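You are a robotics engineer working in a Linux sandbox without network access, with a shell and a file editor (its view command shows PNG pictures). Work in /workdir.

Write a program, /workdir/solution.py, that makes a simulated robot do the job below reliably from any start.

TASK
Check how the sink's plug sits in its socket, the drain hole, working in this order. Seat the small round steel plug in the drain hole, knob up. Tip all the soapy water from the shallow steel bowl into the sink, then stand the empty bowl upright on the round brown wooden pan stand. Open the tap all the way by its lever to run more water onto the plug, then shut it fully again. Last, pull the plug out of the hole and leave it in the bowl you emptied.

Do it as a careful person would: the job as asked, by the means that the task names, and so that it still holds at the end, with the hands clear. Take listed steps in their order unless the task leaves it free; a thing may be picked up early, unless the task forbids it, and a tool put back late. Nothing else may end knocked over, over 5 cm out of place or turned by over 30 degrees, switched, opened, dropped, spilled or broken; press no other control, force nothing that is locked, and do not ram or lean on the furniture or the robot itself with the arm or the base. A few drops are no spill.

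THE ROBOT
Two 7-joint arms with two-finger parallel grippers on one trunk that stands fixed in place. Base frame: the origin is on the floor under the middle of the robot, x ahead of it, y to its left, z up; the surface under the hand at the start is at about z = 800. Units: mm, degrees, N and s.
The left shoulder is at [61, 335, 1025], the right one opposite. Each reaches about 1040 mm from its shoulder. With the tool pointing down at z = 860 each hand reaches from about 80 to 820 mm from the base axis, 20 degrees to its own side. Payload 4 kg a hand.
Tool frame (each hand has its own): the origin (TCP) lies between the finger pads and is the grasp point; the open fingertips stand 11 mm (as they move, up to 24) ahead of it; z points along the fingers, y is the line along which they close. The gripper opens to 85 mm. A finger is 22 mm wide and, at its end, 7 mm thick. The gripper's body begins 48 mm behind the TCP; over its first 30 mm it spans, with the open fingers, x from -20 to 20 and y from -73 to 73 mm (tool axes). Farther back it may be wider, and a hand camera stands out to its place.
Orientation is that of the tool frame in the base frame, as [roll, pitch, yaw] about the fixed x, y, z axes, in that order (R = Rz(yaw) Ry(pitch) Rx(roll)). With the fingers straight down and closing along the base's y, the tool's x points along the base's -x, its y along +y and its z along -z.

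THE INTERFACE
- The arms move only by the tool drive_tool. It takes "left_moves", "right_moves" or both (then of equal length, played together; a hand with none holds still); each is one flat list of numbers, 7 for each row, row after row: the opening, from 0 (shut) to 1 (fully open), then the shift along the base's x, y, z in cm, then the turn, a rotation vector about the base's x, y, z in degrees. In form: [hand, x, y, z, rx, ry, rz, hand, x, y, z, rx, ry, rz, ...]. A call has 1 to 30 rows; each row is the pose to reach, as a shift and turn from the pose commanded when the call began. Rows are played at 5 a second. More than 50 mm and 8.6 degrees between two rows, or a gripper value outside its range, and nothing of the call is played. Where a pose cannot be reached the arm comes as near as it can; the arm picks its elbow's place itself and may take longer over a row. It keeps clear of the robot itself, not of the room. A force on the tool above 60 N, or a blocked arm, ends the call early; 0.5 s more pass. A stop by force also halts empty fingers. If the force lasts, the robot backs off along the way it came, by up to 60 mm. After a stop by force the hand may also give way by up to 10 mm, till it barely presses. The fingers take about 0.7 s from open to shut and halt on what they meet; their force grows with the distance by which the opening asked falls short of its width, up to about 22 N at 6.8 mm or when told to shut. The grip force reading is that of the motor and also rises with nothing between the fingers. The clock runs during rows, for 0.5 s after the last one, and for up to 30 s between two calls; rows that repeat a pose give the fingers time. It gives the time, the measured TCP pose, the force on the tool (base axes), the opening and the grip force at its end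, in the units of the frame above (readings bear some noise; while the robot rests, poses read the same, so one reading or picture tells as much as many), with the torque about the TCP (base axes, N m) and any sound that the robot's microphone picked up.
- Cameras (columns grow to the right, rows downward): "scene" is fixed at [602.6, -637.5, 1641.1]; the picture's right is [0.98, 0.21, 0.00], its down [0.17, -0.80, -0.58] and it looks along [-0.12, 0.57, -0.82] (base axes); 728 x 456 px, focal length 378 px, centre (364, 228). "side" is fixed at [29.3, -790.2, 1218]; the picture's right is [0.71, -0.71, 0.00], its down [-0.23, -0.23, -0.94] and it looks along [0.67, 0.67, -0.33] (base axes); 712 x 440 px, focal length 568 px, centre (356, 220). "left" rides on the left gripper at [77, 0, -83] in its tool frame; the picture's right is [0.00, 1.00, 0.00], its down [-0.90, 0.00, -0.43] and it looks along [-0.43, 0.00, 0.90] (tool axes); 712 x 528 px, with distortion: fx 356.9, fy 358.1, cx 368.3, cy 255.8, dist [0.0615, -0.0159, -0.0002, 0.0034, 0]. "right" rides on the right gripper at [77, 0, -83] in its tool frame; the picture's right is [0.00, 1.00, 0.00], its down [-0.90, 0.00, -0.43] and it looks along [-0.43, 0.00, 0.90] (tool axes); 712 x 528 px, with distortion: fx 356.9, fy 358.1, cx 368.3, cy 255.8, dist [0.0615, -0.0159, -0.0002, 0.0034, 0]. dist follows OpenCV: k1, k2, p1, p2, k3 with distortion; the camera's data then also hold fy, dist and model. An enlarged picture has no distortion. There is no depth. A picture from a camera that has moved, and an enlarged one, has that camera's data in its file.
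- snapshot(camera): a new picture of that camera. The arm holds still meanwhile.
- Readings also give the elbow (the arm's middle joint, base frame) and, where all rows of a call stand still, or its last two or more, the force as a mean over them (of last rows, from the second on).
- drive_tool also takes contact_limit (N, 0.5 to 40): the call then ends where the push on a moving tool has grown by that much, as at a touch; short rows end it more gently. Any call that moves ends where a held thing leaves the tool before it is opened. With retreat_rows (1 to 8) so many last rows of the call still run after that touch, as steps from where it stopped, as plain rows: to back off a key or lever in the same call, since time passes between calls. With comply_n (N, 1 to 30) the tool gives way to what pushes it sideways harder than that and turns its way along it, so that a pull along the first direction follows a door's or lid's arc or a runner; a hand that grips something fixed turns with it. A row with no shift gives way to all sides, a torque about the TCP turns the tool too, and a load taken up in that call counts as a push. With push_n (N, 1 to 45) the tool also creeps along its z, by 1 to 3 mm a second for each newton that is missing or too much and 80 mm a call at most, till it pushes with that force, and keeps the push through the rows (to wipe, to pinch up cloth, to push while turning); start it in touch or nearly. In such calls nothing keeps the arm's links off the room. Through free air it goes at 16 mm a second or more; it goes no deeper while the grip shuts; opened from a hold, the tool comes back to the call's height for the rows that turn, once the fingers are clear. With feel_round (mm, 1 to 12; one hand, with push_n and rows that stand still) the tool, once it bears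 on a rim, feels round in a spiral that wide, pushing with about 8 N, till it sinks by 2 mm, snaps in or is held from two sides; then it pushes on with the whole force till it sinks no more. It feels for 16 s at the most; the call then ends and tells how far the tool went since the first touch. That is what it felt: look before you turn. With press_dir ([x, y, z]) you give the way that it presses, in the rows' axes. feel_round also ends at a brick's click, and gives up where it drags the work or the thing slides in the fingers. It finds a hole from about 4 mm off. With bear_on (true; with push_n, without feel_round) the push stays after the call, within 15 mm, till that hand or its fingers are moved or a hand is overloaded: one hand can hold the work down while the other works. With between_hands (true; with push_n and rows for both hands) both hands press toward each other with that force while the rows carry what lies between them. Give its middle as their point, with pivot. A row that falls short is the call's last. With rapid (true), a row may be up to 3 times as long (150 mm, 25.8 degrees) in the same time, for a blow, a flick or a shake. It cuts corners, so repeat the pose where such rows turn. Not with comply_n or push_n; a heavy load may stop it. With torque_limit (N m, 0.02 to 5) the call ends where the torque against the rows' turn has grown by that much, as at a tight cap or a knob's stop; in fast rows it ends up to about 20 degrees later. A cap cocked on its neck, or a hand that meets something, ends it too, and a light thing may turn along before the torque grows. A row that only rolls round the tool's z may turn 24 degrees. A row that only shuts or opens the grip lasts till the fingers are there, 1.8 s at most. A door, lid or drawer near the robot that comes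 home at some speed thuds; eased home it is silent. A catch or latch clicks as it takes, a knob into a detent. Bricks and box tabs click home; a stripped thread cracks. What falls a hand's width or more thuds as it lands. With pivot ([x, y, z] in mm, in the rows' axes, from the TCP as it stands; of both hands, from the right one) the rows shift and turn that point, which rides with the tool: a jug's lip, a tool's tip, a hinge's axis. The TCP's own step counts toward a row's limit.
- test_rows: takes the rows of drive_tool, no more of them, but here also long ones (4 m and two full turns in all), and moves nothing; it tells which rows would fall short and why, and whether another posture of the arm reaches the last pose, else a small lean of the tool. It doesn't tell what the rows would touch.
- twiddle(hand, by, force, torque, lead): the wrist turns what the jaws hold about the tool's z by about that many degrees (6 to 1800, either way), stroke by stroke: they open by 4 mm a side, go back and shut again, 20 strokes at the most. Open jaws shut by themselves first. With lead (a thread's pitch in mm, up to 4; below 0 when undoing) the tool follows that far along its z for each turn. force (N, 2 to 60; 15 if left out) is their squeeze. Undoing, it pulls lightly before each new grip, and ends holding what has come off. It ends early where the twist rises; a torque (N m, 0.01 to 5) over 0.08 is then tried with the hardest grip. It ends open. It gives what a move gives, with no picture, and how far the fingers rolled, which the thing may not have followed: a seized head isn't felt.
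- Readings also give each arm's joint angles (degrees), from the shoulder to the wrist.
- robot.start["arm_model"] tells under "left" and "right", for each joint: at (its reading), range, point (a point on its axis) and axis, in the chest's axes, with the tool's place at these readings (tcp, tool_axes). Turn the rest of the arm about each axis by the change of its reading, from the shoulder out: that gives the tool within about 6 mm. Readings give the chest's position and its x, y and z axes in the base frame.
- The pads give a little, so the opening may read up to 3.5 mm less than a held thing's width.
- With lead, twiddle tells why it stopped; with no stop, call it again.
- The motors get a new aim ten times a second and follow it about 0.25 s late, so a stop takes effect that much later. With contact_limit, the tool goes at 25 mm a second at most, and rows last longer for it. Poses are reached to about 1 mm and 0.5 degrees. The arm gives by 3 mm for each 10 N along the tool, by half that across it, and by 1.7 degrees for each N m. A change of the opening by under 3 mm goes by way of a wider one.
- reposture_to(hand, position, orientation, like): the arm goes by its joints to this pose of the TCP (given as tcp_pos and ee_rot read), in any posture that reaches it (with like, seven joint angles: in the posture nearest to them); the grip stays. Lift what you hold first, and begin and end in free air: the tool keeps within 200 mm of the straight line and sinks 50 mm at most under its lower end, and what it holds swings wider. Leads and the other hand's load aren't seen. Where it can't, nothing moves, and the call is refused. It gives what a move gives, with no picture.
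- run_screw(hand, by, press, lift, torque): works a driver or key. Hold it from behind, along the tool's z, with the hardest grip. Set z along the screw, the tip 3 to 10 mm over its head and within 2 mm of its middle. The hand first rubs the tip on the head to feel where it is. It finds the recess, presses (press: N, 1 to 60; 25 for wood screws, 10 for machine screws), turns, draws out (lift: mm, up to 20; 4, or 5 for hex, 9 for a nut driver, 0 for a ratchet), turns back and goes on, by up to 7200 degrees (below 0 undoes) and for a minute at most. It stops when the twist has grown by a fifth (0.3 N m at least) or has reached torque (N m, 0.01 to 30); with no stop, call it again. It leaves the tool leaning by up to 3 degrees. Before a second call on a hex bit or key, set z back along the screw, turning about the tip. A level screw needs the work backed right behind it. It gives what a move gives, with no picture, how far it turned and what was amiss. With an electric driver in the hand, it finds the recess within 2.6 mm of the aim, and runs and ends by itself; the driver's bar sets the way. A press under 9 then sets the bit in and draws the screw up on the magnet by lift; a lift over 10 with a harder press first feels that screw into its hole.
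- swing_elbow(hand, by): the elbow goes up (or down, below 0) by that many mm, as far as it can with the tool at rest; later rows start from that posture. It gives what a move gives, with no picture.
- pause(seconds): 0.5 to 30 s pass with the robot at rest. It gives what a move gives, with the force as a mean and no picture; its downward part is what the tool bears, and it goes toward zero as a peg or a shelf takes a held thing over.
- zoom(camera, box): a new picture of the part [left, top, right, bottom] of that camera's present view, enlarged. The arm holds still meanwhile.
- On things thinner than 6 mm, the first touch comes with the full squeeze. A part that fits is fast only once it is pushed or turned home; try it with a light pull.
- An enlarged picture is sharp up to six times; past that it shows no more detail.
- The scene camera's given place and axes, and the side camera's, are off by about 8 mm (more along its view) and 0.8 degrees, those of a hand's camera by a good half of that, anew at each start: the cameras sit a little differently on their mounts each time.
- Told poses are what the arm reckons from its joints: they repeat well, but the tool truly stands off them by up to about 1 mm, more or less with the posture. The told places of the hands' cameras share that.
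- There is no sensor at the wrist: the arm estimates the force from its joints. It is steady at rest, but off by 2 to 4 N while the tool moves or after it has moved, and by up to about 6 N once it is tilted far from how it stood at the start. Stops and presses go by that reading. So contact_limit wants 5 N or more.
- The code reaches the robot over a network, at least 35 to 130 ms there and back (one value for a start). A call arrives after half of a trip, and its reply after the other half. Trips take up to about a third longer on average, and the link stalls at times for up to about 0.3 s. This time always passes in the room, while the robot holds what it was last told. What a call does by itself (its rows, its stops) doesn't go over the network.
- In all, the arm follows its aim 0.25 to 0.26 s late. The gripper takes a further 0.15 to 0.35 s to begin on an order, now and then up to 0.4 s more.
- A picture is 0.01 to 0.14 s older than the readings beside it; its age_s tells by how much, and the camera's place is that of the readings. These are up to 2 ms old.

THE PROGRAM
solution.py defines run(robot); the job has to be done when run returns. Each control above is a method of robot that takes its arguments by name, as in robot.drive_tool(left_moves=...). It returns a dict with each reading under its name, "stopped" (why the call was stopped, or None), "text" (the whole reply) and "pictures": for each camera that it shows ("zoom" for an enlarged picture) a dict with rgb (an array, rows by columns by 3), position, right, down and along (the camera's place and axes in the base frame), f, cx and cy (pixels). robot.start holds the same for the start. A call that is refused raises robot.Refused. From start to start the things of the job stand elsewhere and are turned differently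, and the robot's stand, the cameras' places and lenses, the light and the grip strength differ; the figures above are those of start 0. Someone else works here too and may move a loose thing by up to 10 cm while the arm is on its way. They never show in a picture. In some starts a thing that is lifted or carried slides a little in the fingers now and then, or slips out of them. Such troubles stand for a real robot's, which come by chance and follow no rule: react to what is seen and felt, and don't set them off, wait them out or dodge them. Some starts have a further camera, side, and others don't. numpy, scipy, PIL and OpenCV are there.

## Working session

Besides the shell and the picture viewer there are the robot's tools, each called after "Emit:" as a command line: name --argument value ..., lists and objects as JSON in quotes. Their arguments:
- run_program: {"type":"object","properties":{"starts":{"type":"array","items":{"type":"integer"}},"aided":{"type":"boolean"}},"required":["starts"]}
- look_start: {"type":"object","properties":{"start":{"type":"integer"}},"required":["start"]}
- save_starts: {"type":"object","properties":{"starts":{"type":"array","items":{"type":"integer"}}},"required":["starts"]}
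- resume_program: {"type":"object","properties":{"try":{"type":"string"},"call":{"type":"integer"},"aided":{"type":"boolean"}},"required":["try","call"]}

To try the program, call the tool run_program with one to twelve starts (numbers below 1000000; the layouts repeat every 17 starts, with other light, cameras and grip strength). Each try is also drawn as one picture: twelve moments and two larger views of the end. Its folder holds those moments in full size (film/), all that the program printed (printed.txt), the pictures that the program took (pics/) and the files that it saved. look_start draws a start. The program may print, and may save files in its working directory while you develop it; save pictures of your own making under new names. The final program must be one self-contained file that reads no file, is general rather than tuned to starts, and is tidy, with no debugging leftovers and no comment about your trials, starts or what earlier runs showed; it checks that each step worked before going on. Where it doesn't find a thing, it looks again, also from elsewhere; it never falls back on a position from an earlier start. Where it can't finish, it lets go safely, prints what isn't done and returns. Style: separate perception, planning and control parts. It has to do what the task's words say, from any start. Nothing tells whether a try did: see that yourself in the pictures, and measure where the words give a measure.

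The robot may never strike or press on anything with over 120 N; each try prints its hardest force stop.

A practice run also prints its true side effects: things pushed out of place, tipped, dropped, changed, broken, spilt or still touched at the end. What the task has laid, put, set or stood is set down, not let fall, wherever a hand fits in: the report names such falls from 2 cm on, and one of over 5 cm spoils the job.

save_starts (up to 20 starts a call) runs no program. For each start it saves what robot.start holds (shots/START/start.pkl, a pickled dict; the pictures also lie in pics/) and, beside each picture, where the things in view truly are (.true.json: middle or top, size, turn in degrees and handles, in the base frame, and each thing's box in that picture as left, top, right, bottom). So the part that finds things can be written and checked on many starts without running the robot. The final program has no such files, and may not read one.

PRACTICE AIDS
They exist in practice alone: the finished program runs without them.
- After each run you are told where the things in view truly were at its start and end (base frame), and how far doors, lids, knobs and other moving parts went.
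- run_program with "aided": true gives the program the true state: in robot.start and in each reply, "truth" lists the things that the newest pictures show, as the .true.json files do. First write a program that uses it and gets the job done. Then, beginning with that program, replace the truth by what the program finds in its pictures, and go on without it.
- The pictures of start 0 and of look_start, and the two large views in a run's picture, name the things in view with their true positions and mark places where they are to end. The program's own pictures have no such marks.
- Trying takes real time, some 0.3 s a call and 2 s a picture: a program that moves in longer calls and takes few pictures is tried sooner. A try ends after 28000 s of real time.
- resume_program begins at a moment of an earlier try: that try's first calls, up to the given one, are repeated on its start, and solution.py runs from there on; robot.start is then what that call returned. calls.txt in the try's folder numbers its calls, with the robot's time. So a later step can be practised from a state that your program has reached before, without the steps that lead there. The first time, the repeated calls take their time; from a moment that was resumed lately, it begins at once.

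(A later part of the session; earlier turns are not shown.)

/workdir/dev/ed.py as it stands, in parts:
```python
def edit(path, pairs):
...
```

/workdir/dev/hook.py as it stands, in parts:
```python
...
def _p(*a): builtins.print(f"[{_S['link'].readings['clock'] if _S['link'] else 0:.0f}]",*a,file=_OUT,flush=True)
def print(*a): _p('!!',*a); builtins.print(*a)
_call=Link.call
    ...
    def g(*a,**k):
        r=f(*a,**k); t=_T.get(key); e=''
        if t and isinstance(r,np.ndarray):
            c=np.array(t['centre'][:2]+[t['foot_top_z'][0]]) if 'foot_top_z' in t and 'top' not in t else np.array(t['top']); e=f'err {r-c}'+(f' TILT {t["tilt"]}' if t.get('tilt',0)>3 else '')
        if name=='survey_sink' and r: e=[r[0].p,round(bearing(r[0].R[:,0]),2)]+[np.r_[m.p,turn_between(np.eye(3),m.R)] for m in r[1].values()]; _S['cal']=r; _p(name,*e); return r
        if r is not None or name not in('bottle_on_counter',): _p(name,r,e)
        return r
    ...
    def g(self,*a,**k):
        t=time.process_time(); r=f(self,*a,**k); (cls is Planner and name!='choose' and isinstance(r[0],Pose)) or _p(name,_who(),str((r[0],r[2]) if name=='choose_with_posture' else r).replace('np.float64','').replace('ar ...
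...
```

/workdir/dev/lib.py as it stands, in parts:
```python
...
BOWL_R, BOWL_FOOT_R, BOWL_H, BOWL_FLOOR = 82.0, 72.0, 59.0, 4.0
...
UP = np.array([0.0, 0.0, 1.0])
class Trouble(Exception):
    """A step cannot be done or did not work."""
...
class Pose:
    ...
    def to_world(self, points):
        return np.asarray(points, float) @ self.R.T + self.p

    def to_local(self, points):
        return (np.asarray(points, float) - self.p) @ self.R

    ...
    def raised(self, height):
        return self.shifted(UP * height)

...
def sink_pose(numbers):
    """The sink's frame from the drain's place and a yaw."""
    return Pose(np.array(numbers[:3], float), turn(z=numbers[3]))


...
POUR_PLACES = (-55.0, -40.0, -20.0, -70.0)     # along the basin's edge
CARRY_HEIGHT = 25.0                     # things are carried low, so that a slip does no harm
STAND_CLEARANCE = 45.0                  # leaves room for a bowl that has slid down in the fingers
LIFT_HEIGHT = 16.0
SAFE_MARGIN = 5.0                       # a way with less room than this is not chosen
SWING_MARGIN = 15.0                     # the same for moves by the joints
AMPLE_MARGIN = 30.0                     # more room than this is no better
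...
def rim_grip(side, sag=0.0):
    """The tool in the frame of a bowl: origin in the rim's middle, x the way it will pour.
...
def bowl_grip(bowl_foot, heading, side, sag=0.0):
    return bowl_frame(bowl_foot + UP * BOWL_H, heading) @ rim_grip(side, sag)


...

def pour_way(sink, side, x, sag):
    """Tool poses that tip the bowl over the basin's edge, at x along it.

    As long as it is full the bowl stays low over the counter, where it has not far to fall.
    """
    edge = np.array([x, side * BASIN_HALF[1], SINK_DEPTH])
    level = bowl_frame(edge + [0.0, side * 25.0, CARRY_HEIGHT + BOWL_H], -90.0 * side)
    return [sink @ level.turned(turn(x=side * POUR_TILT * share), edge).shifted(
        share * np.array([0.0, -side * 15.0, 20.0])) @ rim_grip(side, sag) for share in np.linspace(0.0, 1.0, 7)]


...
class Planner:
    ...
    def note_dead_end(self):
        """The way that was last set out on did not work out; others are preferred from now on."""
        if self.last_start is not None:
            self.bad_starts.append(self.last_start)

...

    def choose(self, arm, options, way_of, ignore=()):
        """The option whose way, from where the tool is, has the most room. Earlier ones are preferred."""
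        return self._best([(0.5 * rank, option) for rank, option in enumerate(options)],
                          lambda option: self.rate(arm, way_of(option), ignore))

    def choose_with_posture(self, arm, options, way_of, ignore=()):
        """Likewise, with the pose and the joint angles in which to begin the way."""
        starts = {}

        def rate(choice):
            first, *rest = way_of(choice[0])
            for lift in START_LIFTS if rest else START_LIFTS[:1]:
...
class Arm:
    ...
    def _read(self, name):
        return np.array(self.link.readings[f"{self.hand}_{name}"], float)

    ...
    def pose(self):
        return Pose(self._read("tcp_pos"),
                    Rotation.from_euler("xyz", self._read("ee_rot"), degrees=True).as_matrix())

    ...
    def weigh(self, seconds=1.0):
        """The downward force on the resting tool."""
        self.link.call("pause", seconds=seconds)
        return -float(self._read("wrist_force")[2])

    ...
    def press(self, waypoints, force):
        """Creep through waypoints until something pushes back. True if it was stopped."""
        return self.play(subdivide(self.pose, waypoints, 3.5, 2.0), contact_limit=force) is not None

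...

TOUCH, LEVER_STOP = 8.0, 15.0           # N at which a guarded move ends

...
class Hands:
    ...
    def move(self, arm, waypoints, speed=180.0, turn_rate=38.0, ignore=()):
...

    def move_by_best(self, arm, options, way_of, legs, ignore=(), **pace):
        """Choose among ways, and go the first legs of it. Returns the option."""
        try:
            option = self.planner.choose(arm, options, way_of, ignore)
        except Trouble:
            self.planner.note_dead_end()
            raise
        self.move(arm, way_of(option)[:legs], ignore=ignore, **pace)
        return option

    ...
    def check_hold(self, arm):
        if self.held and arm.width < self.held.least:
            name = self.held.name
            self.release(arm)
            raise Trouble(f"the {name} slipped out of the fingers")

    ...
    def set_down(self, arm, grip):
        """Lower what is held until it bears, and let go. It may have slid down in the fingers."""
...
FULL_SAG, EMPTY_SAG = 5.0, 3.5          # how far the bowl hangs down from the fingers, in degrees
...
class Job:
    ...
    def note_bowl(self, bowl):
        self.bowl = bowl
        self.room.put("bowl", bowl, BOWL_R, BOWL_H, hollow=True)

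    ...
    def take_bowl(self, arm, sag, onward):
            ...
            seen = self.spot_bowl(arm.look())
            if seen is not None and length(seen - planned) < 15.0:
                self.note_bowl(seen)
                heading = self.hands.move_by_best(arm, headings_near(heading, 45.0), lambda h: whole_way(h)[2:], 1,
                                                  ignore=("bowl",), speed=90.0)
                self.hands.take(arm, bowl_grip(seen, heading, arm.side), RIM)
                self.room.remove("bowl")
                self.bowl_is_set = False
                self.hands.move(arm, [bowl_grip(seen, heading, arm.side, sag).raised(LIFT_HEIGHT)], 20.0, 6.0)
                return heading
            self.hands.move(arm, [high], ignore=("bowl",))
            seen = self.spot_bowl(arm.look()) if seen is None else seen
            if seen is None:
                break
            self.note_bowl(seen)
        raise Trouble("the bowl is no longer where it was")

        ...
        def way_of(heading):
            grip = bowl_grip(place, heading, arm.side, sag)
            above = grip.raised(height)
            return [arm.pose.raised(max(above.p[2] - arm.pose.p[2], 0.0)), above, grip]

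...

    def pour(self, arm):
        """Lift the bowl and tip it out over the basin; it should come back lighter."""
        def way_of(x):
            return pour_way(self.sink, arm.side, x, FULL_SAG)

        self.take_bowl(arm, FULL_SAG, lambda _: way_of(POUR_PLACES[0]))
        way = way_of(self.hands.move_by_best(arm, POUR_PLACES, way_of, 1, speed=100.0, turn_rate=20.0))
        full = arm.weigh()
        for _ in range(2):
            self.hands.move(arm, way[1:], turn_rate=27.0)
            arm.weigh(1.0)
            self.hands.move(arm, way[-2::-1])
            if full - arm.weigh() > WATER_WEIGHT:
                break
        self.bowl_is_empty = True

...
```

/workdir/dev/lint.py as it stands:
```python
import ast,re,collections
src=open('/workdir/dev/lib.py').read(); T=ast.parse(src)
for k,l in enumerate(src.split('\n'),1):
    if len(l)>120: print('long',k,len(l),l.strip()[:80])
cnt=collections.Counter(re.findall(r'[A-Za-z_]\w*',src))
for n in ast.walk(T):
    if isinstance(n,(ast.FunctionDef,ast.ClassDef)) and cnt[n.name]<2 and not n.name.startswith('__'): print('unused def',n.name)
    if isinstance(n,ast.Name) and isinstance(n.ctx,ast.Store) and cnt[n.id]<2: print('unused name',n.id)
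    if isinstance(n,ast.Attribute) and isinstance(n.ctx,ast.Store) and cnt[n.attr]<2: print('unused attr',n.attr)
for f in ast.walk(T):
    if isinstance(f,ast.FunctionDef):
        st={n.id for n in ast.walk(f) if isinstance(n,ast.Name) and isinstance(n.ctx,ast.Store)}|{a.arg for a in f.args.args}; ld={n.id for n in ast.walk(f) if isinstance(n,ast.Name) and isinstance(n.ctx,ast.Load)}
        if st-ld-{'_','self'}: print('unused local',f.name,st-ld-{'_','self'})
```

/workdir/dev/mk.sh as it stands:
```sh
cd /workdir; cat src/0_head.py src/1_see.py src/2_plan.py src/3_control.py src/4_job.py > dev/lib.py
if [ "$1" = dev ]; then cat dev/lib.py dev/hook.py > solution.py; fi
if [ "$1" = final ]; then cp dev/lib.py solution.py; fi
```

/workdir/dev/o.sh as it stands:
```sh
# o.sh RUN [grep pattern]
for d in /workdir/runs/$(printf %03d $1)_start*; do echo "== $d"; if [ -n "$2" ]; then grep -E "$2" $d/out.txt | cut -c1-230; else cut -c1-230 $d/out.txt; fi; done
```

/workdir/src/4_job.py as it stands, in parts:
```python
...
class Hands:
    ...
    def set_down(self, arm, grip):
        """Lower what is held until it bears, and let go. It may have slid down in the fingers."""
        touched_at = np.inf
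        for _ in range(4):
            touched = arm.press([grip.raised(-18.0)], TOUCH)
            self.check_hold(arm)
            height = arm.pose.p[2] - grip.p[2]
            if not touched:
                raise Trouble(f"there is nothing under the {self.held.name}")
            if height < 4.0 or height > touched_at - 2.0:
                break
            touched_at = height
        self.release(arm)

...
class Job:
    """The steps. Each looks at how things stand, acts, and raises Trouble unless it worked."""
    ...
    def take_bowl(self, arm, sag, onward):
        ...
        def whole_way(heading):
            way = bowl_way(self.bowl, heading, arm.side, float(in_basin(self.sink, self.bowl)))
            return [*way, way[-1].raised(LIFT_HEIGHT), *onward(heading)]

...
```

```bash
cd /workdir/dev; python - <<'E'
from ed import edit
edit('2_plan.py',[
("""LIFT_HEIGHT = 16.0
""","""LIFT_HEIGHT = 16.0
FULL_BOWL_HEIGHT = 14.0                 # from much higher, a bowl that slides down sloshes over
"""),
("""def pour_way(sink, side, x, sag):""","""def bowl_under(tool, side, sag):
    \"\"\"The foot of the bowl that the tool holds.\"\"\"
    return tool.to_world(rim_grip(side, sag).to_local(-UP * BOWL_H))


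def pour_way(sink, side, x, sag):"""),
("""[0.0, side * 25.0, CARRY_HEIGHT + BOWL_H]""","""[0.0, side * 25.0, FULL_BOWL_HEIGHT + BOWL_H]"""),
("""np.array([0.0, -side * 15.0, 20.0])""","""np.array([0.0, -side * 25.0, 20.0])"""),
])
edit('4_job.py',[
("""TOUCH, LEVER_STOP = 8.0, 15.0           # N at which a guarded move ends""",
 """LANDING, TOUCH, LEVER_STOP = 5.0, 8.0, 15.0     # N at which a guarded move ends"""),
("""bowl_grip(seen, heading, arm.side, sag).raised(LIFT_HEIGHT)], 20.0, 6.0)""","""bowl_grip(seen, heading, arm.side, sag).raised(FULL_BOWL_HEIGHT)], 20.0, 6.0)"""),
("""    def pour(self, arm):
""","""    def carry_full_bowl(self, arm, goal):
        \"\"\"Creep to a pose. A bowl that slides down on to the counter is let go there, not dragged along.\"\"\"
        if arm.press([goal], LANDING):
            self.note_bowl(bowl_under(arm.pose, arm.side, FULL_SAG) - UP * FULL_BOWL_HEIGHT)
            self.hands.check_hold(arm)
            self.hands.set_down(arm, arm.pose.raised(-FULL_BOWL_HEIGHT))
            raise Trouble("the bowl has touched the counter on its way")

    def pour(self, arm):
"""),
("""        way = way_of(self.hands.move_by_best(arm, POUR_PLACES, way_of, 1, speed=100.0, turn_rate=20.0))
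        full = arm.weigh()
""","""        way = way_of(self.hands.choose(arm, POUR_PLACES, way_of))
        self.carry_full_bowl(arm, way[0])
        full = arm.weigh()
"""),
("""            self.hands.move(arm, way[-2::-1])
""","""            self.hands.move(arm, [pose.raised(12.0) for pose in way[-2::-1]])
"""),
("""    def move_by_best(self, arm, options, way_of, legs, ignore=(), **pace):
        \"\"\"Choose among ways, and go the first legs of it. Returns the option.\"\"\"
        try:
            option = self.planner.choose(arm, options, way_of, ignore)
        except Trouble:
            self.planner.note_dead_end()
            raise
""","""    def choose(self, arm, options, way_of, ignore=()):
        try:
            return self.planner.choose(arm, options, way_of, ignore)
        except Trouble:
            self.planner.note_dead_end()
            raise

    def move_by_best(self, arm, options, way_of, legs, ignore=(), **pace):
        \"\"\"Choose among ways, and go the first legs of it. Returns the option.\"\"\"
        option = self.choose(arm, options, way_of, ignore)
"""),
])
E
sh mk.sh; python lint.py; python - <<'E'
from lib import *
np.set_printoptions(precision=1,suppress=True)
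s=sink_pose([0,0,0,0])
for P in pour_way(s,-1,-20,5.):
    f=bowl_under(P,-1,5.); g=rim_grip(-1,5.); lip=P.to_world(g.to_local([82,0,0])); n=P.R@g.R.T@UP
    print('tcp',P.p,'foot',f,'lip',lip,'edge below bottom',(f-[-20,-229,170])@n)
E
```

```text
tcp [ -96. -256.  221.] foot [ -20. -254.  184.] lip [ -20. -172.  243.] edge below bottom 13.999999999999998
tcp [ -96.  -236.1  229.9] foot [ -20.  -244.8  193.9] lip [ -20.  -149.3  226.9] edge below bottom 18.38831184401451
tcp [ -96.  -215.2  234.1] foot [ -20.  -233.9  202.1] lip [ -20.  -132.9  206.3] edge below bottom 24.14916022667629
tcp [ -96.  -194.8  233.5] foot [ -20.  -221.8  208.2] lip [ -20.  -123.9  183.3] edge below bottom 30.003431635852646
tcp [ -96.  -176.2  228.3] foot [ -20.  -209.4  211.8] lip [ -20.  -122.7  159.9] edge below bottom 34.58466532852667
tcp [ -96.  -160.6  219.4] foot [ -20.  -197.2  213.1] lip [ -20.  -129.   138.5] edge below bottom 36.627347688377625
tcp [ -96.  -149.1  207.7] foot [ -20.  -185.9  212.2] lip [ -20.  -142.   121.2] edge below bottom 35.14723027196658
```

```bash
cd /workdir/dev; python - <<'E'
from ed import edit
edit('2_plan.py',[("FULL_BOWL_HEIGHT = 14.0                 # from much higher, a bowl that slides down sloshes over",
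                   "BOWL_LIFT = 14.0                        # from much higher, a full bowl that slides down sloshes over"),
("FULL_BOWL_HEIGHT + BOWL_H","BOWL_LIFT + BOWL_H")])
edit('4_job.py',[
("sag).raised(FULL_BOWL_HEIGHT)]","sag).raised(BOWL_LIFT)]"),
("way[-1].raised(LIFT_HEIGHT), *onward","way[-1].raised(BOWL_LIFT), *onward"),
("""        if arm.press([goal], LANDING):
            self.note_bowl(bowl_under(arm.pose, arm.side, FULL_SAG) - UP * FULL_BOWL_HEIGHT)
            self.hands.check_hold(arm)
            self.hands.set_down(arm, arm.pose.raised(-FULL_BOWL_HEIGHT))
""","""        if self.hands.creep(arm, goal, LANDING):
            grip = arm.pose.raised(-BOWL_LIFT)
            self.hands.set_down(arm, grip)
            self.note_bowl(bowl_under(grip, arm.side, FULL_SAG))
"""),
("""    def choose(self, arm, options, way_of, ignore=()):
""","""    def creep(self, arm, goal, force):
        \"\"\"Take what is held slowly to a pose. True if the force on the hand changed by this much on the way.\"\"\"
        self.trail.append(arm.pose)
        stopped = arm.press([goal], force)
        self.check_hold(arm)
        return stopped

    def choose(self, arm, options, way_of, ignore=()):
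"""),
("""            touched = arm.press([grip.raised(-18.0)], TOUCH)
            self.check_hold(arm)
""","""            touched = self.creep(arm, grip.raised(-18.0), TOUCH)
"""),
])
E
cat >> hook.py <<'E'
_cfb=Job.carry_full_bowl
def _cf(self,arm,goal):
    def rep(tag):
        if _T:
            _call(arm.link,'snapshot',camera='scene'); t=next((t for t in arm.link.readings.get('truth',[]) if 'soapy' in t['name']),None)
            if t: _p('BOWL',tag,t['centre'],t['tilt'],t['foot_top_z'],arm.pose.p,arm.width,arm._read('finger_force'))
    rep('lifted')
    try: return _cfb(self,arm,goal)
    finally: rep('carried')
Job.carry_full_bowl=_cf
E
sh mk.sh dev; python lint.py; export OMP_NUM_THREADS=1; time python fake.py 'range(17)' 'dict(verbose=True)' | cut -c1-200
```

```text
0 0 OK  t230 cpu16 carry 18/30 q6/wall/lim [26. 74. 26.] [ 1. 14.] 
1 0 OK  t255 cpu17 carry 20/36 q6/wall/lim [18. 77. 10.] [ 0. 11.] 
2 0 OK  t236 cpu17 carry 20/27 q6/wall/lim [21. 81. 15.] [ 1. 18.] 
3 0 OK  t234 cpu18 carry 20/34 q6/wall/lim [21. 67. 11.] [11.  6.] 
5 0 OK  t245 cpu16 carry 18/35 q6/wall/lim [19. 72. 19.] [ 0. 12.] 
4 0 OK  t241 cpu19 carry 21/28 q6/wall/lim [19. 86. 21.] [18.  6.] 
6 0 OK  t229 cpu16 carry 19/33 q6/wall/lim [18. 84.  8.] [ 1. 10.] 
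7 0 OK  t232 cpu16 carry 19/28 q6/wall/lim [20. 69. 14.] [ 1. 11.] 
8 0 OK  t232 cpu16 carry 19/34 q6/wall/lim [19. 84. 12.] [ 1. 11.] 
9 0 OK  t246 cpu16 carry 20/36 q6/wall/lim [16. 81.  8.] [ 1. 12.] 
10 0 OK  t235 cpu16 carry 19/31 q6/wall/lim [17. 58. 26.] [ 1. 13.] 
11 0 OK  t247 cpu16 carry 20/33 q6/wall/lim [18. 77. 17.] [ 0. 10.] 
12 0 OK  t236 cpu16 carry 18/32 q6/wall/lim [19. 81. 10.] [ 1. 14.] 
13 0 OK  t237 cpu17 carry 20/29 q6/wall/lim [17. 81. 28.] [1. 9.] 
14 0 OK  t234 cpu17 carry 19/33 q6/wall/lim [20. 86. 12.] [16.  6.] 
15 0 OK  t231 cpu17 carry 19/34 q6/wall/lim [18. 78. 20.] [ 1. 13.] 
16 0 OK  t243 cpu16 carry 19/34 q6/wall/lim [21. 81.  6.] [ 1. 14.] 
17 of 17
real	2m31.954s
user	4m44.246s
sys	0m0.586s
```

```bash
cd /workdir; sh dev/mk.sh dev
```

```text
(no output)
```

Emit:
run_program --starts '[80,84,85,86,87,88,89,90,91,92]' --aided true

```text
start 80: the program ran to its end; ended at 293 s after 139 calls; force stops 0; side effects: none; picture: runs/031_start80/film.png
truly, at the start (base frame, mm): plug middle [508.0, 304.0, 813.0], turned -12.0 degrees; kitchen sink plug hole top [623.0, 0.0, 630.0], turned -90.0 degrees; steel bowl of soapy water middle [441.0, -362.0, 829.0], turned 9.0 degrees; sink bowl middle [594.0, 0.0, 642.0], turned -90.0 degrees; wooden pan stand middle [682.0, -425.0, 807.0], turned 7.0 degrees; tap lever middle [828.0, -60.0, 872.0], turned to 0.0 degrees (shut 0.0, open 40.0); tap spout middle [750.0, 0.0, 1072.0], turned to 0.0 degrees (shut 0.0, open 60.0); kitchen scale middle [470.0, -630.0, 809.0], turned -90.0 degrees
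truly, at the end (base frame, mm): plug middle [678.0, -423.0, 830.0], turned -64.0 degrees; kitchen sink plug hole top [623.0, 0.0, 630.0], turned -90.0 degrees; steel bowl of soapy water middle [679.0, -424.0, 842.0], turned -61.0 degrees; sink bowl middle [594.0, 0.0, 642.0], turned -90.0 degrees; wooden pan stand middle [682.0, -425.0, 806.0], turned 7.0 degrees; tap lever middle [828.0, -60.0, 872.0], turned to 0.1 degrees (shut 0.0, open 40.0); tap spout middle [750.0, 0.0, 1072.0], turned to -0.0 degrees (shut 0.0, open 60.0); washing-up liquid middle [830.0, 390.0, 912.0], turned -90.0 degrees
truly, parts that move: tap lever turns from 0 (shut) to 40 (open) degrees: 0 at the start, 0 to 40 on the way, 0.1 at the end; tap spout turns from 0 (shut) to 60 (open) degrees: 0 at the start, 0 to 0 on the way, -0 at the end; kitchen scale tare button slides from 0 (shut) to 2 (open) mm: -0 at the start, -0 to -0 on the way, -0 at the end; dial turns from 0 (shut) to 355 (open) degrees: 0 at the start, 0 to 0 on the way, 0 at the end
The job is done.

start 84: the program ran to its end; ended at 370 s after 185 calls; force stops 0; side effects: none; picture: runs/031_start84/film.png
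truly, at the start (base frame, mm): plug middle [392.0, 357.0, 813.0], turned 161.0 degrees; kitchen sink plug hole top [623.0, 0.0, 630.0], turned -90.0 degrees; steel bowl of soapy water middle [411.0, -404.0, 829.0], turned 169.0 degrees; sink bowl middle [594.0, 0.0, 642.0], turned -90.0 degrees; wooden pan stand middle [747.0, -354.0, 807.0], turned 152.0 degrees; tap lever middle [828.0, -60.0, 872.0], turned to 0.0 degrees (shut 0.0, open 40.0); tap spout middle [750.0, 0.0, 1072.0], turned to 0.0 degrees (shut 0.0, open 60.0)
truly, at the end (base frame, mm): plug middle [745.0, -352.0, 830.0], turned 55.0 degrees; kitchen sink plug hole top [623.0, 0.0, 630.0], turned -90.0 degrees; steel bowl of soapy water middle [746.0, -352.0, 842.0], turned 99.0 degrees; sink bowl middle [594.0, 0.0, 642.0], turned -90.0 degrees; wooden pan stand middle [747.0, -354.0, 806.0], turned 152.0 degrees; tap lever middle [828.0, -60.0, 872.0], turned to -0.0 degrees (shut 0.0, open 40.0); washing-up liquid middle [718.0, 390.0, 912.0], turned -90.0 degrees; tap spout middle [750.0, 0.0, 1072.0], turned to -0.0 degrees (shut 0.0, open 60.0)
truly, parts that move: tap lever turns from 0 (shut) to 40 (open) degrees: 0 at the start, 0 to 40 on the way, -0 at the end; tap spout turns from 0 (shut) to 60 (open) degrees: 0 at the start, 0 to 0 on the way, -0 at the end; kitchen scale tare button slides from 0 (shut) to 2 (open) mm: -0 at the start, -0 to -0 on the way, -0 at the end; dial turns from 0 (shut) to 355 (open) degrees: 0 at the start, 0 to 0 on the way, 0 at the end; right sink cupboard door turns from 0 (shut) to 94 (open) degrees: 0 at the start, 0 to 0 on the way, 0 at the end
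Trouble in the step 'pull the plug and leave it in the bowl': the plug slipped out of the fingers
Trouble in the step 'pull the plug and leave it in the bowl': the plug slipped out of the fingers
The job is done.

start 85: the program ran to its end; ended at 288 s after 139 calls; force stops 0; side effects: none; picture: runs/031_start85/film.png
truly, at the start (base frame, mm): plug middle [605.0, 317.0, 813.0], turned -127.0 degrees; kitchen sink plug hole top [623.0, 0.0, 630.0], turned -90.0 degrees; steel bowl of soapy water middle [480.0, -390.0, 829.0], turned 43.0 degrees; sink bowl middle [594.0, 0.0, 642.0], turned -90.0 degrees; wooden pan stand middle [739.0, -367.0, 807.0], turned 80.0 degrees; tap lever middle [828.0, -60.0, 872.0], turned to 0.0 degrees (shut 0.0, open 40.0); tap spout middle [750.0, 0.0, 1072.0], turned to 0.0 degrees (shut 0.0, open 60.0)
truly, at the end (base frame, mm): plug middle [736.0, -364.0, 830.0], turned 169.0 degrees; kitchen sink plug hole top [623.0, 0.0, 630.0], turned -90.0 degrees; steel bowl of soapy water middle [736.0, -365.0, 842.0], turned -12.0 degrees; sink bowl middle [594.0, 0.0, 642.0], turned -90.0 degrees; wooden pan stand middle [739.0, -367.0, 807.0], turned 80.0 degrees; tap lever middle [828.0, -60.0, 872.0], turned to -0.0 degrees (shut 0.0, open 40.0); tap spout middle [750.0, 0.0, 1072.0], turned to 0.0 degrees (shut 0.0, open 60.0); washing-up liquid middle [875.0, 390.0, 912.0], turned -90.0 degrees
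truly, parts that move: tap lever turns from 0 (shut) to 40 (open) degrees: 0 at the start, 0 to 40 on the way, -0 at the end; tap spout turns from 0 (shut) to 60 (open) degrees: 0 at the start, 0 to 0 on the way, 0 at the end; kitchen scale tare button slides from 0 (shut) to 2 (open) mm: -0 at the start, -0 to -0 on the way, -0 at the end; dial turns from 0 (shut) to 355 (open) degrees: 0 at the start, 0 to 0 on the way, 0 at the end
The job is done.

start 86: the program ran to its end; ended at 360 s after 180 calls; force stops 0; side effects: none; picture: runs/031_start86/film.png
truly, at the start (base frame, mm): plug middle [295.0, 402.0, 813.0], turned -4.0 degrees; kitchen sink plug hole top [573.0, 0.0, 630.0], turned -90.0 degrees; steel bowl of soapy water middle [331.0, -368.0, 829.0], turned 125.0 degrees; sink bowl middle [544.0, 0.0, 642.0], turned -90.0 degrees; wooden pan stand middle [684.0, -406.0, 807.0], turned 11.0 degrees; tap lever middle [778.0, -60.0, 872.0], turned to 0.0 degrees (shut 0.0, open 40.0); tap spout middle [700.0, 0.0, 1072.0], turned to 0.0 degrees (shut 0.0, open 60.0)
truly, at the end (base frame, mm): plug middle [686.0, -408.0, 830.0], turned -148.0 degrees; kitchen sink plug hole top [573.0, 0.0, 630.0], turned -90.0 degrees; steel bowl of soapy water middle [686.0, -408.0, 842.0], turned 26.0 degrees; sink bowl middle [544.0, 0.0, 642.0], turned -90.0 degrees; wooden pan stand middle [684.0, -406.0, 806.0], turned 11.0 degrees; tap lever middle [778.0, -60.0, 872.0], turned to -0.0 degrees (shut 0.0, open 40.0); tap spout middle [700.0, 0.0, 1072.0], turned to -0.0 degrees (shut 0.0, open 60.0); washing-up liquid middle [730.0, 442.0, 912.0], turned -90.0 degrees
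truly, parts that move: tap lever turns from 0 (shut) to 40 (open) degrees: 0 at the start, 0 to 40 on the way, -0 at the end; tap spout turns from 0 (shut) to 60 (open) degrees: 0 at the start, 0 to 0 on the way, -0 at the end; kitchen scale tare button slides from 0 (shut) to 2 (open) mm: -0 at the start, -0 to -0 on the way, -0 at the end; dial turns from 0 (shut) to 355 (open) degrees: 0 at the start, 0 to 0 on the way, 0 at the end
Trouble in the step 'pull the plug and leave it in the bowl': the fingers missed the plug
The job is done.

start 87: the program ran to its end; ended at 286 s after 141 calls; force stops 0; side effects: none; picture: runs/031_start87/film.png
truly, at the start (base frame, mm): plug middle [445.0, 420.0, 813.0], turned -86.0 degrees; kitchen sink plug hole top [623.0, 0.0, 630.0], turned -90.0 degrees; steel bowl of soapy water middle [528.0, -359.0, 829.0], turned -102.0 degrees; sink bowl middle [594.0, 0.0, 642.0], turned -90.0 degrees; wooden pan stand middle [825.0, -363.0, 807.0], turned -169.0 degrees; tap lever middle [828.0, -60.0, 872.0], turned to 0.0 degrees (shut 0.0, open 40.0); tap spout middle [750.0, 0.0, 1072.0], turned to 0.0 degrees (shut 0.0, open 60.0)
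truly, at the end (base frame, mm): plug middle [804.0, -364.0, 830.0], turned 176.0 degrees; kitchen sink plug hole top [623.0, 0.0, 630.0], turned -90.0 degrees; steel bowl of soapy water middle [806.0, -364.0, 842.0], turned -159.0 degrees; sink bowl middle [594.0, 0.0, 642.0], turned -90.0 degrees; wooden pan stand middle [825.0, -363.0, 807.0], turned -169.0 degrees; tap lever middle [828.0, -60.0, 872.0], turned to 0.0 degrees (shut 0.0, open 40.0); tap spout middle [750.0, 0.0, 1072.0], turned to -0.0 degrees (shut 0.0, open 60.0); washing-up liquid middle [780.0, 435.0, 912.0], turned -90.0 degrees
truly, parts that move: tap lever turns from 0 (shut) to 40 (open) degrees: 0 at the start, 0 to 40 on the way, 0 at the end; tap spout turns from 0 (shut) to 60 (open) degrees: 0 at the start, 0 to 0 on the way, -0 at the end; kitchen scale tare button slides from 0 (shut) to 2 (open) mm: -0 at the start, -0 to -0 on the way, -0 at the end; dial turns from 0 (shut) to 355 (open) degrees: 0 at the start, 0 to 0 on the way, 0 at the end
The job is done.

start 88: the program ran to its end; ended at 282 s after 135 calls; force stops 0; side effects: none; picture: runs/031_start88/film.png
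truly, at the start (base frame, mm): plug middle [461.0, 455.0, 813.0], turned 117.0 degrees; kitchen sink plug hole top [723.0, 0.0, 630.0], turned -90.0 degrees; steel bowl of soapy water middle [486.0, -415.0, 829.0], turned 95.0 degrees; sink bowl middle [694.0, 0.0, 642.0], turned -90.0 degrees; wooden pan stand middle [704.0, -412.0, 807.0], turned -126.0 degrees; tap lever middle [928.0, -60.0, 872.0], turned to 0.0 degrees (shut 0.0, open 40.0); tap spout middle [850.0, 0.0, 1072.0], turned to 0.0 degrees (shut 0.0, open 60.0)
truly, at the end (base frame, mm): plug middle [703.0, -407.0, 830.0], turned 42.0 degrees; kitchen sink plug hole top [723.0, 0.0, 630.0], turned -90.0 degrees; steel bowl of soapy water middle [705.0, -409.0, 842.0], turned 42.0 degrees; sink bowl middle [694.0, 0.0, 642.0], turned -90.0 degrees; wooden pan stand middle [704.0, -412.0, 806.0], turned -126.0 degrees; tap lever middle [928.0, -60.0, 872.0], turned to 0.1 degrees (shut 0.0, open 40.0); washing-up liquid middle [825.0, 390.0, 912.0], turned -90.0 degrees; tap spout middle [850.0, 0.0, 1072.0], turned to -0.0 degrees (shut 0.0, open 60.0)
truly, parts that move: tap lever turns from 0 (shut) to 40 (open) degrees: 0 at the start, 0 to 40 on the way, 0.1 at the end; tap spout turns from 0 (shut) to 60 (open) degrees: 0 at the start, 0 to 0 on the way, -0 at the end; kitchen scale tare button slides from 0 (shut) to 2 (open) mm: -0 at the start, -0 to -0 on the way, -0 at the end; dial turns from 0 (shut) to 355 (open) degrees: 0 at the start, 0 to 0 on the way, 0 at the end
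The job is done.

start 89: the program ran to its end; ended at 282 s after 135 calls; force stops 0; side effects: none; picture: runs/031_start89/film.png
truly, at the start (base frame, mm): plug middle [523.0, 457.0, 813.0], turned -101.0 degrees; kitchen sink plug hole top [723.0, 0.0, 630.0], turned -90.0 degrees; steel bowl of soapy water middle [609.0, -400.0, 829.0], turned -93.0 degrees; sink bowl middle [694.0, 0.0, 642.0], turned -90.0 degrees; wooden pan stand middle [867.0, -385.0, 807.0], turned -69.0 degrees; tap lever middle [928.0, -60.0, 872.0], turned to 0.0 degrees (shut 0.0, open 40.0); tap spout middle [850.0, 0.0, 1072.0], turned to 0.0 degrees (shut 0.0, open 60.0)
truly, at the end (base frame, mm): plug middle [864.0, -384.0, 830.0], turned -178.0 degrees; kitchen sink plug hole top [723.0, 0.0, 630.0], turned -90.0 degrees; steel bowl of soapy water middle [864.0, -383.0, 842.0], turned -149.0 degrees; sink bowl middle [694.0, 0.0, 642.0], turned -90.0 degrees; wooden pan stand middle [867.0, -385.0, 807.0], turned -69.0 degrees; tap lever middle [928.0, -60.0, 872.0], turned to 0.1 degrees (shut 0.0, open 40.0); tap spout middle [850.0, 0.0, 1072.0], turned to 0.0 degrees (shut 0.0, open 60.0); washing-up liquid middle [909.0, 390.0, 912.0], turned -90.0 degrees
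truly, parts that move: tap lever turns from 0 (shut) to 40 (open) degrees: 0 at the start, 0 to 40 on the way, 0.1 at the end; tap spout turns from 0 (shut) to 60 (open) degrees: 0 at the start, 0 to 0 on the way, 0 at the end; kitchen scale tare button slides from 0 (shut) to 2 (open) mm: -0 at the start, -0 to -0 on the way, -0 at the end; dial turns from 0 (shut) to 355 (open) degrees: 0 at the start, 0 to 0 on the way, 0 at the end
The job is done.

start 90: the program ran to its end; ended at 304 s after 144 calls; force stops 0; side effects: none; picture: runs/031_start90/film.png
truly, at the start (base frame, mm): plug middle [610.0, 327.0, 813.0], turned 8.0 degrees; kitchen sink plug hole top [573.0, 0.0, 630.0], turned -90.0 degrees; steel bowl of soapy water middle [352.0, -386.0, 829.0], turned -168.0 degrees; sink bowl middle [544.0, 0.0, 642.0], turned -90.0 degrees; wooden pan stand middle [742.0, -361.0, 807.0], turned -115.0 degrees; tap lever middle [778.0, -60.0, 872.0], turned to 0.0 degrees (shut 0.0, open 40.0); tap spout middle [700.0, 0.0, 1072.0], turned to 0.0 degrees (shut 0.0, open 60.0); kitchen scale middle [420.0, -630.0, 809.0], turned -90.0 degrees; sponge middle [625.0, -610.0, 816.0]; kitchen scale tare button middle [334.0, -685.0, 819.0], slid to -0.0 (shut 0.0, open 2.0)
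truly, at the end (base frame, mm): plug middle [742.0, -360.0, 830.0], turned -72.0 degrees; kitchen sink plug hole top [573.0, 0.0, 630.0], turned -90.0 degrees; steel bowl of soapy water middle [742.0, -360.0, 842.0], turned 109.0 degrees; sink bowl middle [544.0, 0.0, 642.0], turned -90.0 degrees; wooden pan stand middle [742.0, -361.0, 807.0], turned -115.0 degrees; tap lever middle [778.0, -60.0, 872.0], turned to -0.0 degrees (shut 0.0, open 40.0); tap spout middle [700.0, 0.0, 1072.0], turned to 0.0 degrees (shut 0.0, open 60.0); washing-up liquid middle [770.0, 390.0, 912.0], turned -90.0 degrees
truly, parts that move: tap lever turns from 0 (shut) to 40 (open) degrees: 0 at the start, 0 to 40 on the way, -0 at the end; tap spout turns from 0 (shut) to 60 (open) degrees: 0 at the start, 0 to 0 on the way, 0 at the end; kitchen scale tare button slides from 0 (shut) to 2 (open) mm: -0 at the start, -0 to -0 on the way, -0 at the end; dial turns from 0 (shut) to 355 (open) degrees: 0 at the start, 0 to 0 on the way, 0 at the end
The job is done.

start 91: the program ran to its end; ended at 281 s after 136 calls; force stops 0; side effects: none; picture: runs/031_start91/film.png
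truly, at the start (base frame, mm): plug middle [458.0, 310.0, 813.0], turned -171.0 degrees; kitchen sink plug hole top [673.0, 0.0, 630.0], turned -90.0 degrees; steel bowl of soapy water middle [450.0, -392.0, 829.0], turned 113.0 degrees; sink bowl middle [644.0, 0.0, 642.0], turned -90.0 degrees; wooden pan stand middle [808.0, -373.0, 807.0], turned -71.0 degrees; tap lever middle [878.0, -60.0, 872.0], turned to 0.0 degrees (shut 0.0, open 40.0); tap spout middle [800.0, 0.0, 1072.0], turned to 0.0 degrees (shut 0.0, open 60.0)
truly, at the end (base frame, mm): plug middle [809.0, -371.0, 830.0], turned 121.0 degrees; kitchen sink plug hole top [673.0, 0.0, 630.0], turned -90.0 degrees; steel bowl of soapy water middle [810.0, -370.0, 842.0], turned 61.0 degrees; sink bowl middle [644.0, 0.0, 642.0], turned -90.0 degrees; wooden pan stand middle [808.0, -373.0, 807.0], turned -70.0 degrees; tap lever middle [878.0, -60.0, 872.0], turned to -0.0 degrees (shut 0.0, open 40.0); washing-up liquid middle [758.0, 390.0, 912.0], turned -90.0 degrees; tap spout middle [800.0, 0.0, 1072.0], turned to 0.0 degrees (shut 0.0, open 60.0)
truly, parts that move: tap lever turns from 0 (shut) to 40 (open) degrees: 0 at the start, 0 to 40 on the way, -0 at the end; tap spout turns from 0 (shut) to 60 (open) degrees: 0 at the start, 0 to 0 on the way, 0 at the end; kitchen scale tare button slides from 0 (shut) to 2 (open) mm: -0 at the start, -0 to -0 on the way, -0 at the end; dial turns from 0 (shut) to 355 (open) degrees: 0 at the start, 0 to 0 on the way, 0 at the end
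The job is done.

start 92: the program ran to its end; ended at 290 s after 147 calls; force stops 0; side effects: none; picture: runs/031_start92/film.png
truly, at the start (base frame, mm): plug middle [533.0, 316.0, 813.0], turned 88.0 degrees; kitchen sink plug hole top [623.0, 0.0, 630.0], turned -90.0 degrees; steel bowl of soapy water middle [480.0, -354.0, 829.0], turned -91.0 degrees; sink bowl middle [594.0, 0.0, 642.0], turned -90.0 degrees; wooden pan stand middle [809.0, -424.0, 807.0], turned -69.0 degrees; tap lever middle [828.0, -60.0, 872.0], turned to 0.0 degrees (shut 0.0, open 40.0); tap spout middle [750.0, 0.0, 1072.0], turned to 0.0 degrees (shut 0.0, open 60.0); kitchen scale middle [470.0, -630.0, 809.0], turned -90.0 degrees
truly, at the end (base frame, mm): plug middle [807.0, -422.0, 830.0], turned 20.0 degrees; kitchen sink plug hole top [623.0, 0.0, 630.0], turned -90.0 degrees; steel bowl of soapy water middle [809.0, -422.0, 842.0], turned -147.0 degrees; sink bowl middle [594.0, 0.0, 642.0], turned -90.0 degrees; wooden pan stand middle [809.0, -424.0, 807.0], turned -69.0 degrees; tap lever middle [828.0, -60.0, 872.0], turned to 0.1 degrees (shut 0.0, open 40.0); washing-up liquid middle [748.0, 390.0, 912.0], turned -90.0 degrees; tap spout middle [750.0, 0.0, 1072.0], turned to 0.0 degrees (shut 0.0, open 60.0)
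truly, parts that move: tap lever turns from 0 (shut) to 40 (open) degrees: 0 at the start, 0 to 40 on the way, 0.1 at the end; tap spout turns from 0 (shut) to 60 (open) degrees: 0 at the start, 0 to 0 on the way, 0 at the end; kitchen scale tare button slides from 0 (shut) to 2 (open) mm: -0 at the start, -0 to -0 on the way, -0 at the end; dial turns from 0 (shut) to 355 (open) degrees: 0 at the start, 0 to 0 on the way, 0 at the end
The job is done.
```

```bash
cd /workdir; sh dev/o.sh 31 'BOWL' | head -60; wc -l src/*.py
```

```text
== /workdir/runs/031_start80
[150] BOWL lifted [437.0, -364.0, 843.0] 2 [810.0, 877.0] [ 362.4 -364.9  851.4] 5.7 43.8
[163] BOWL carried [602.0, -258.0, 844.0] 2 [811.0, 877.0] [ 526.9 -257.1  852. ] 5.7 43.5
== /workdir/runs/031_start84
[149] BOWL lifted [407.0, -406.0, 845.0] 2 [811.0, 879.0] [ 333.  -407.   851.9] 5.2 36.3
[164] BOWL carried [581.0, -256.0, 845.0] 3 [811.0, 880.0] [ 506.4 -256.2  851.3] 5.2 35.8
== /workdir/runs/031_start85
[149] BOWL lifted [476.0, -391.0, 843.0] 2 [811.0, 876.0] [ 404.7 -371.3  851.4] 5.6 24.0
[160] BOWL carried [581.0, -256.0, 846.0] 2 [812.0, 880.0] [ 506.7 -255.5  853.3] 5.6 24.2
== /workdir/runs/031_start86
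[170] BOWL lifted [327.0, -369.0, 844.0] 2 [812.0, 877.0] [ 255.5 -391.2  851.7] 6.4 24.7
[186] BOWL carried [530.0, -256.0, 846.0] 3 [813.0, 880.0] [ 454.2 -257.4  852.6] 6.4 24.3
== /workdir/runs/031_start87
[153] BOWL lifted [524.0, -359.0, 845.0] 2 [813.0, 877.0] [ 450.4 -340.8  851.3] 6.5 32.3
[159] BOWL carried [581.0, -255.0, 847.0] 3 [813.0, 881.0] [ 505.2 -256.1  851.8] 6.5 32.9
== /workdir/runs/031_start88
[144] BOWL lifted [481.0, -415.0, 843.0] 2 [811.0, 876.0] [ 408.5 -396.1  848.4] 6.9 26.9
[159] BOWL carried [682.0, -254.0, 846.0] 3 [813.0, 880.0] [ 606.8 -256.3  850.2] 6.9 26.8
== /workdir/runs/031_start89
[146] BOWL lifted [603.0, -401.0, 845.0] 2 [811.0, 878.0] [ 531.8 -381.5  850.7] 5.1 26.4
[156] BOWL carried [680.0, -256.0, 846.0] 2 [812.0, 879.0] [ 606.4 -256.5  851.9] 5.1 26.9
== /workdir/runs/031_start90
[155] BOWL lifted [349.0, -386.0, 845.0] 2 [812.0, 877.0] [ 277.2 -408.1  851.8] 6.3 32.6
[171] BOWL carried [531.0, -254.0, 846.0] 2 [812.0, 879.0] [ 455.7 -256.5  852.5] 6.3 32.5
== /workdir/runs/031_start91
[140] BOWL lifted [446.0, -393.0, 838.0] 4 [803.0, 874.0] [ 373.9 -373.4  850.1] 6.5 30.5
[155] BOWL carried [632.0, -258.0, 841.0] 4 [804.0, 878.0] [ 556.6 -257.8  851.8] 6.5 31.0
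== /workdir/runs/031_start92
[156] BOWL lifted [478.0, -355.0, 843.0] 2 [809.0, 877.0] [ 405.1 -336.3  852. ] 5.8 27.9
[165] BOWL carried [583.0, -255.0, 843.0] 2 [810.0, 877.0] [ 508.6 -255.9  852.5] 5.8 27.9
  100 src/0_head.py
  431 src/1_see.py
  366 src/2_plan.py
  114 src/3_control.py
  589 src/4_job.py
 1600 total
```

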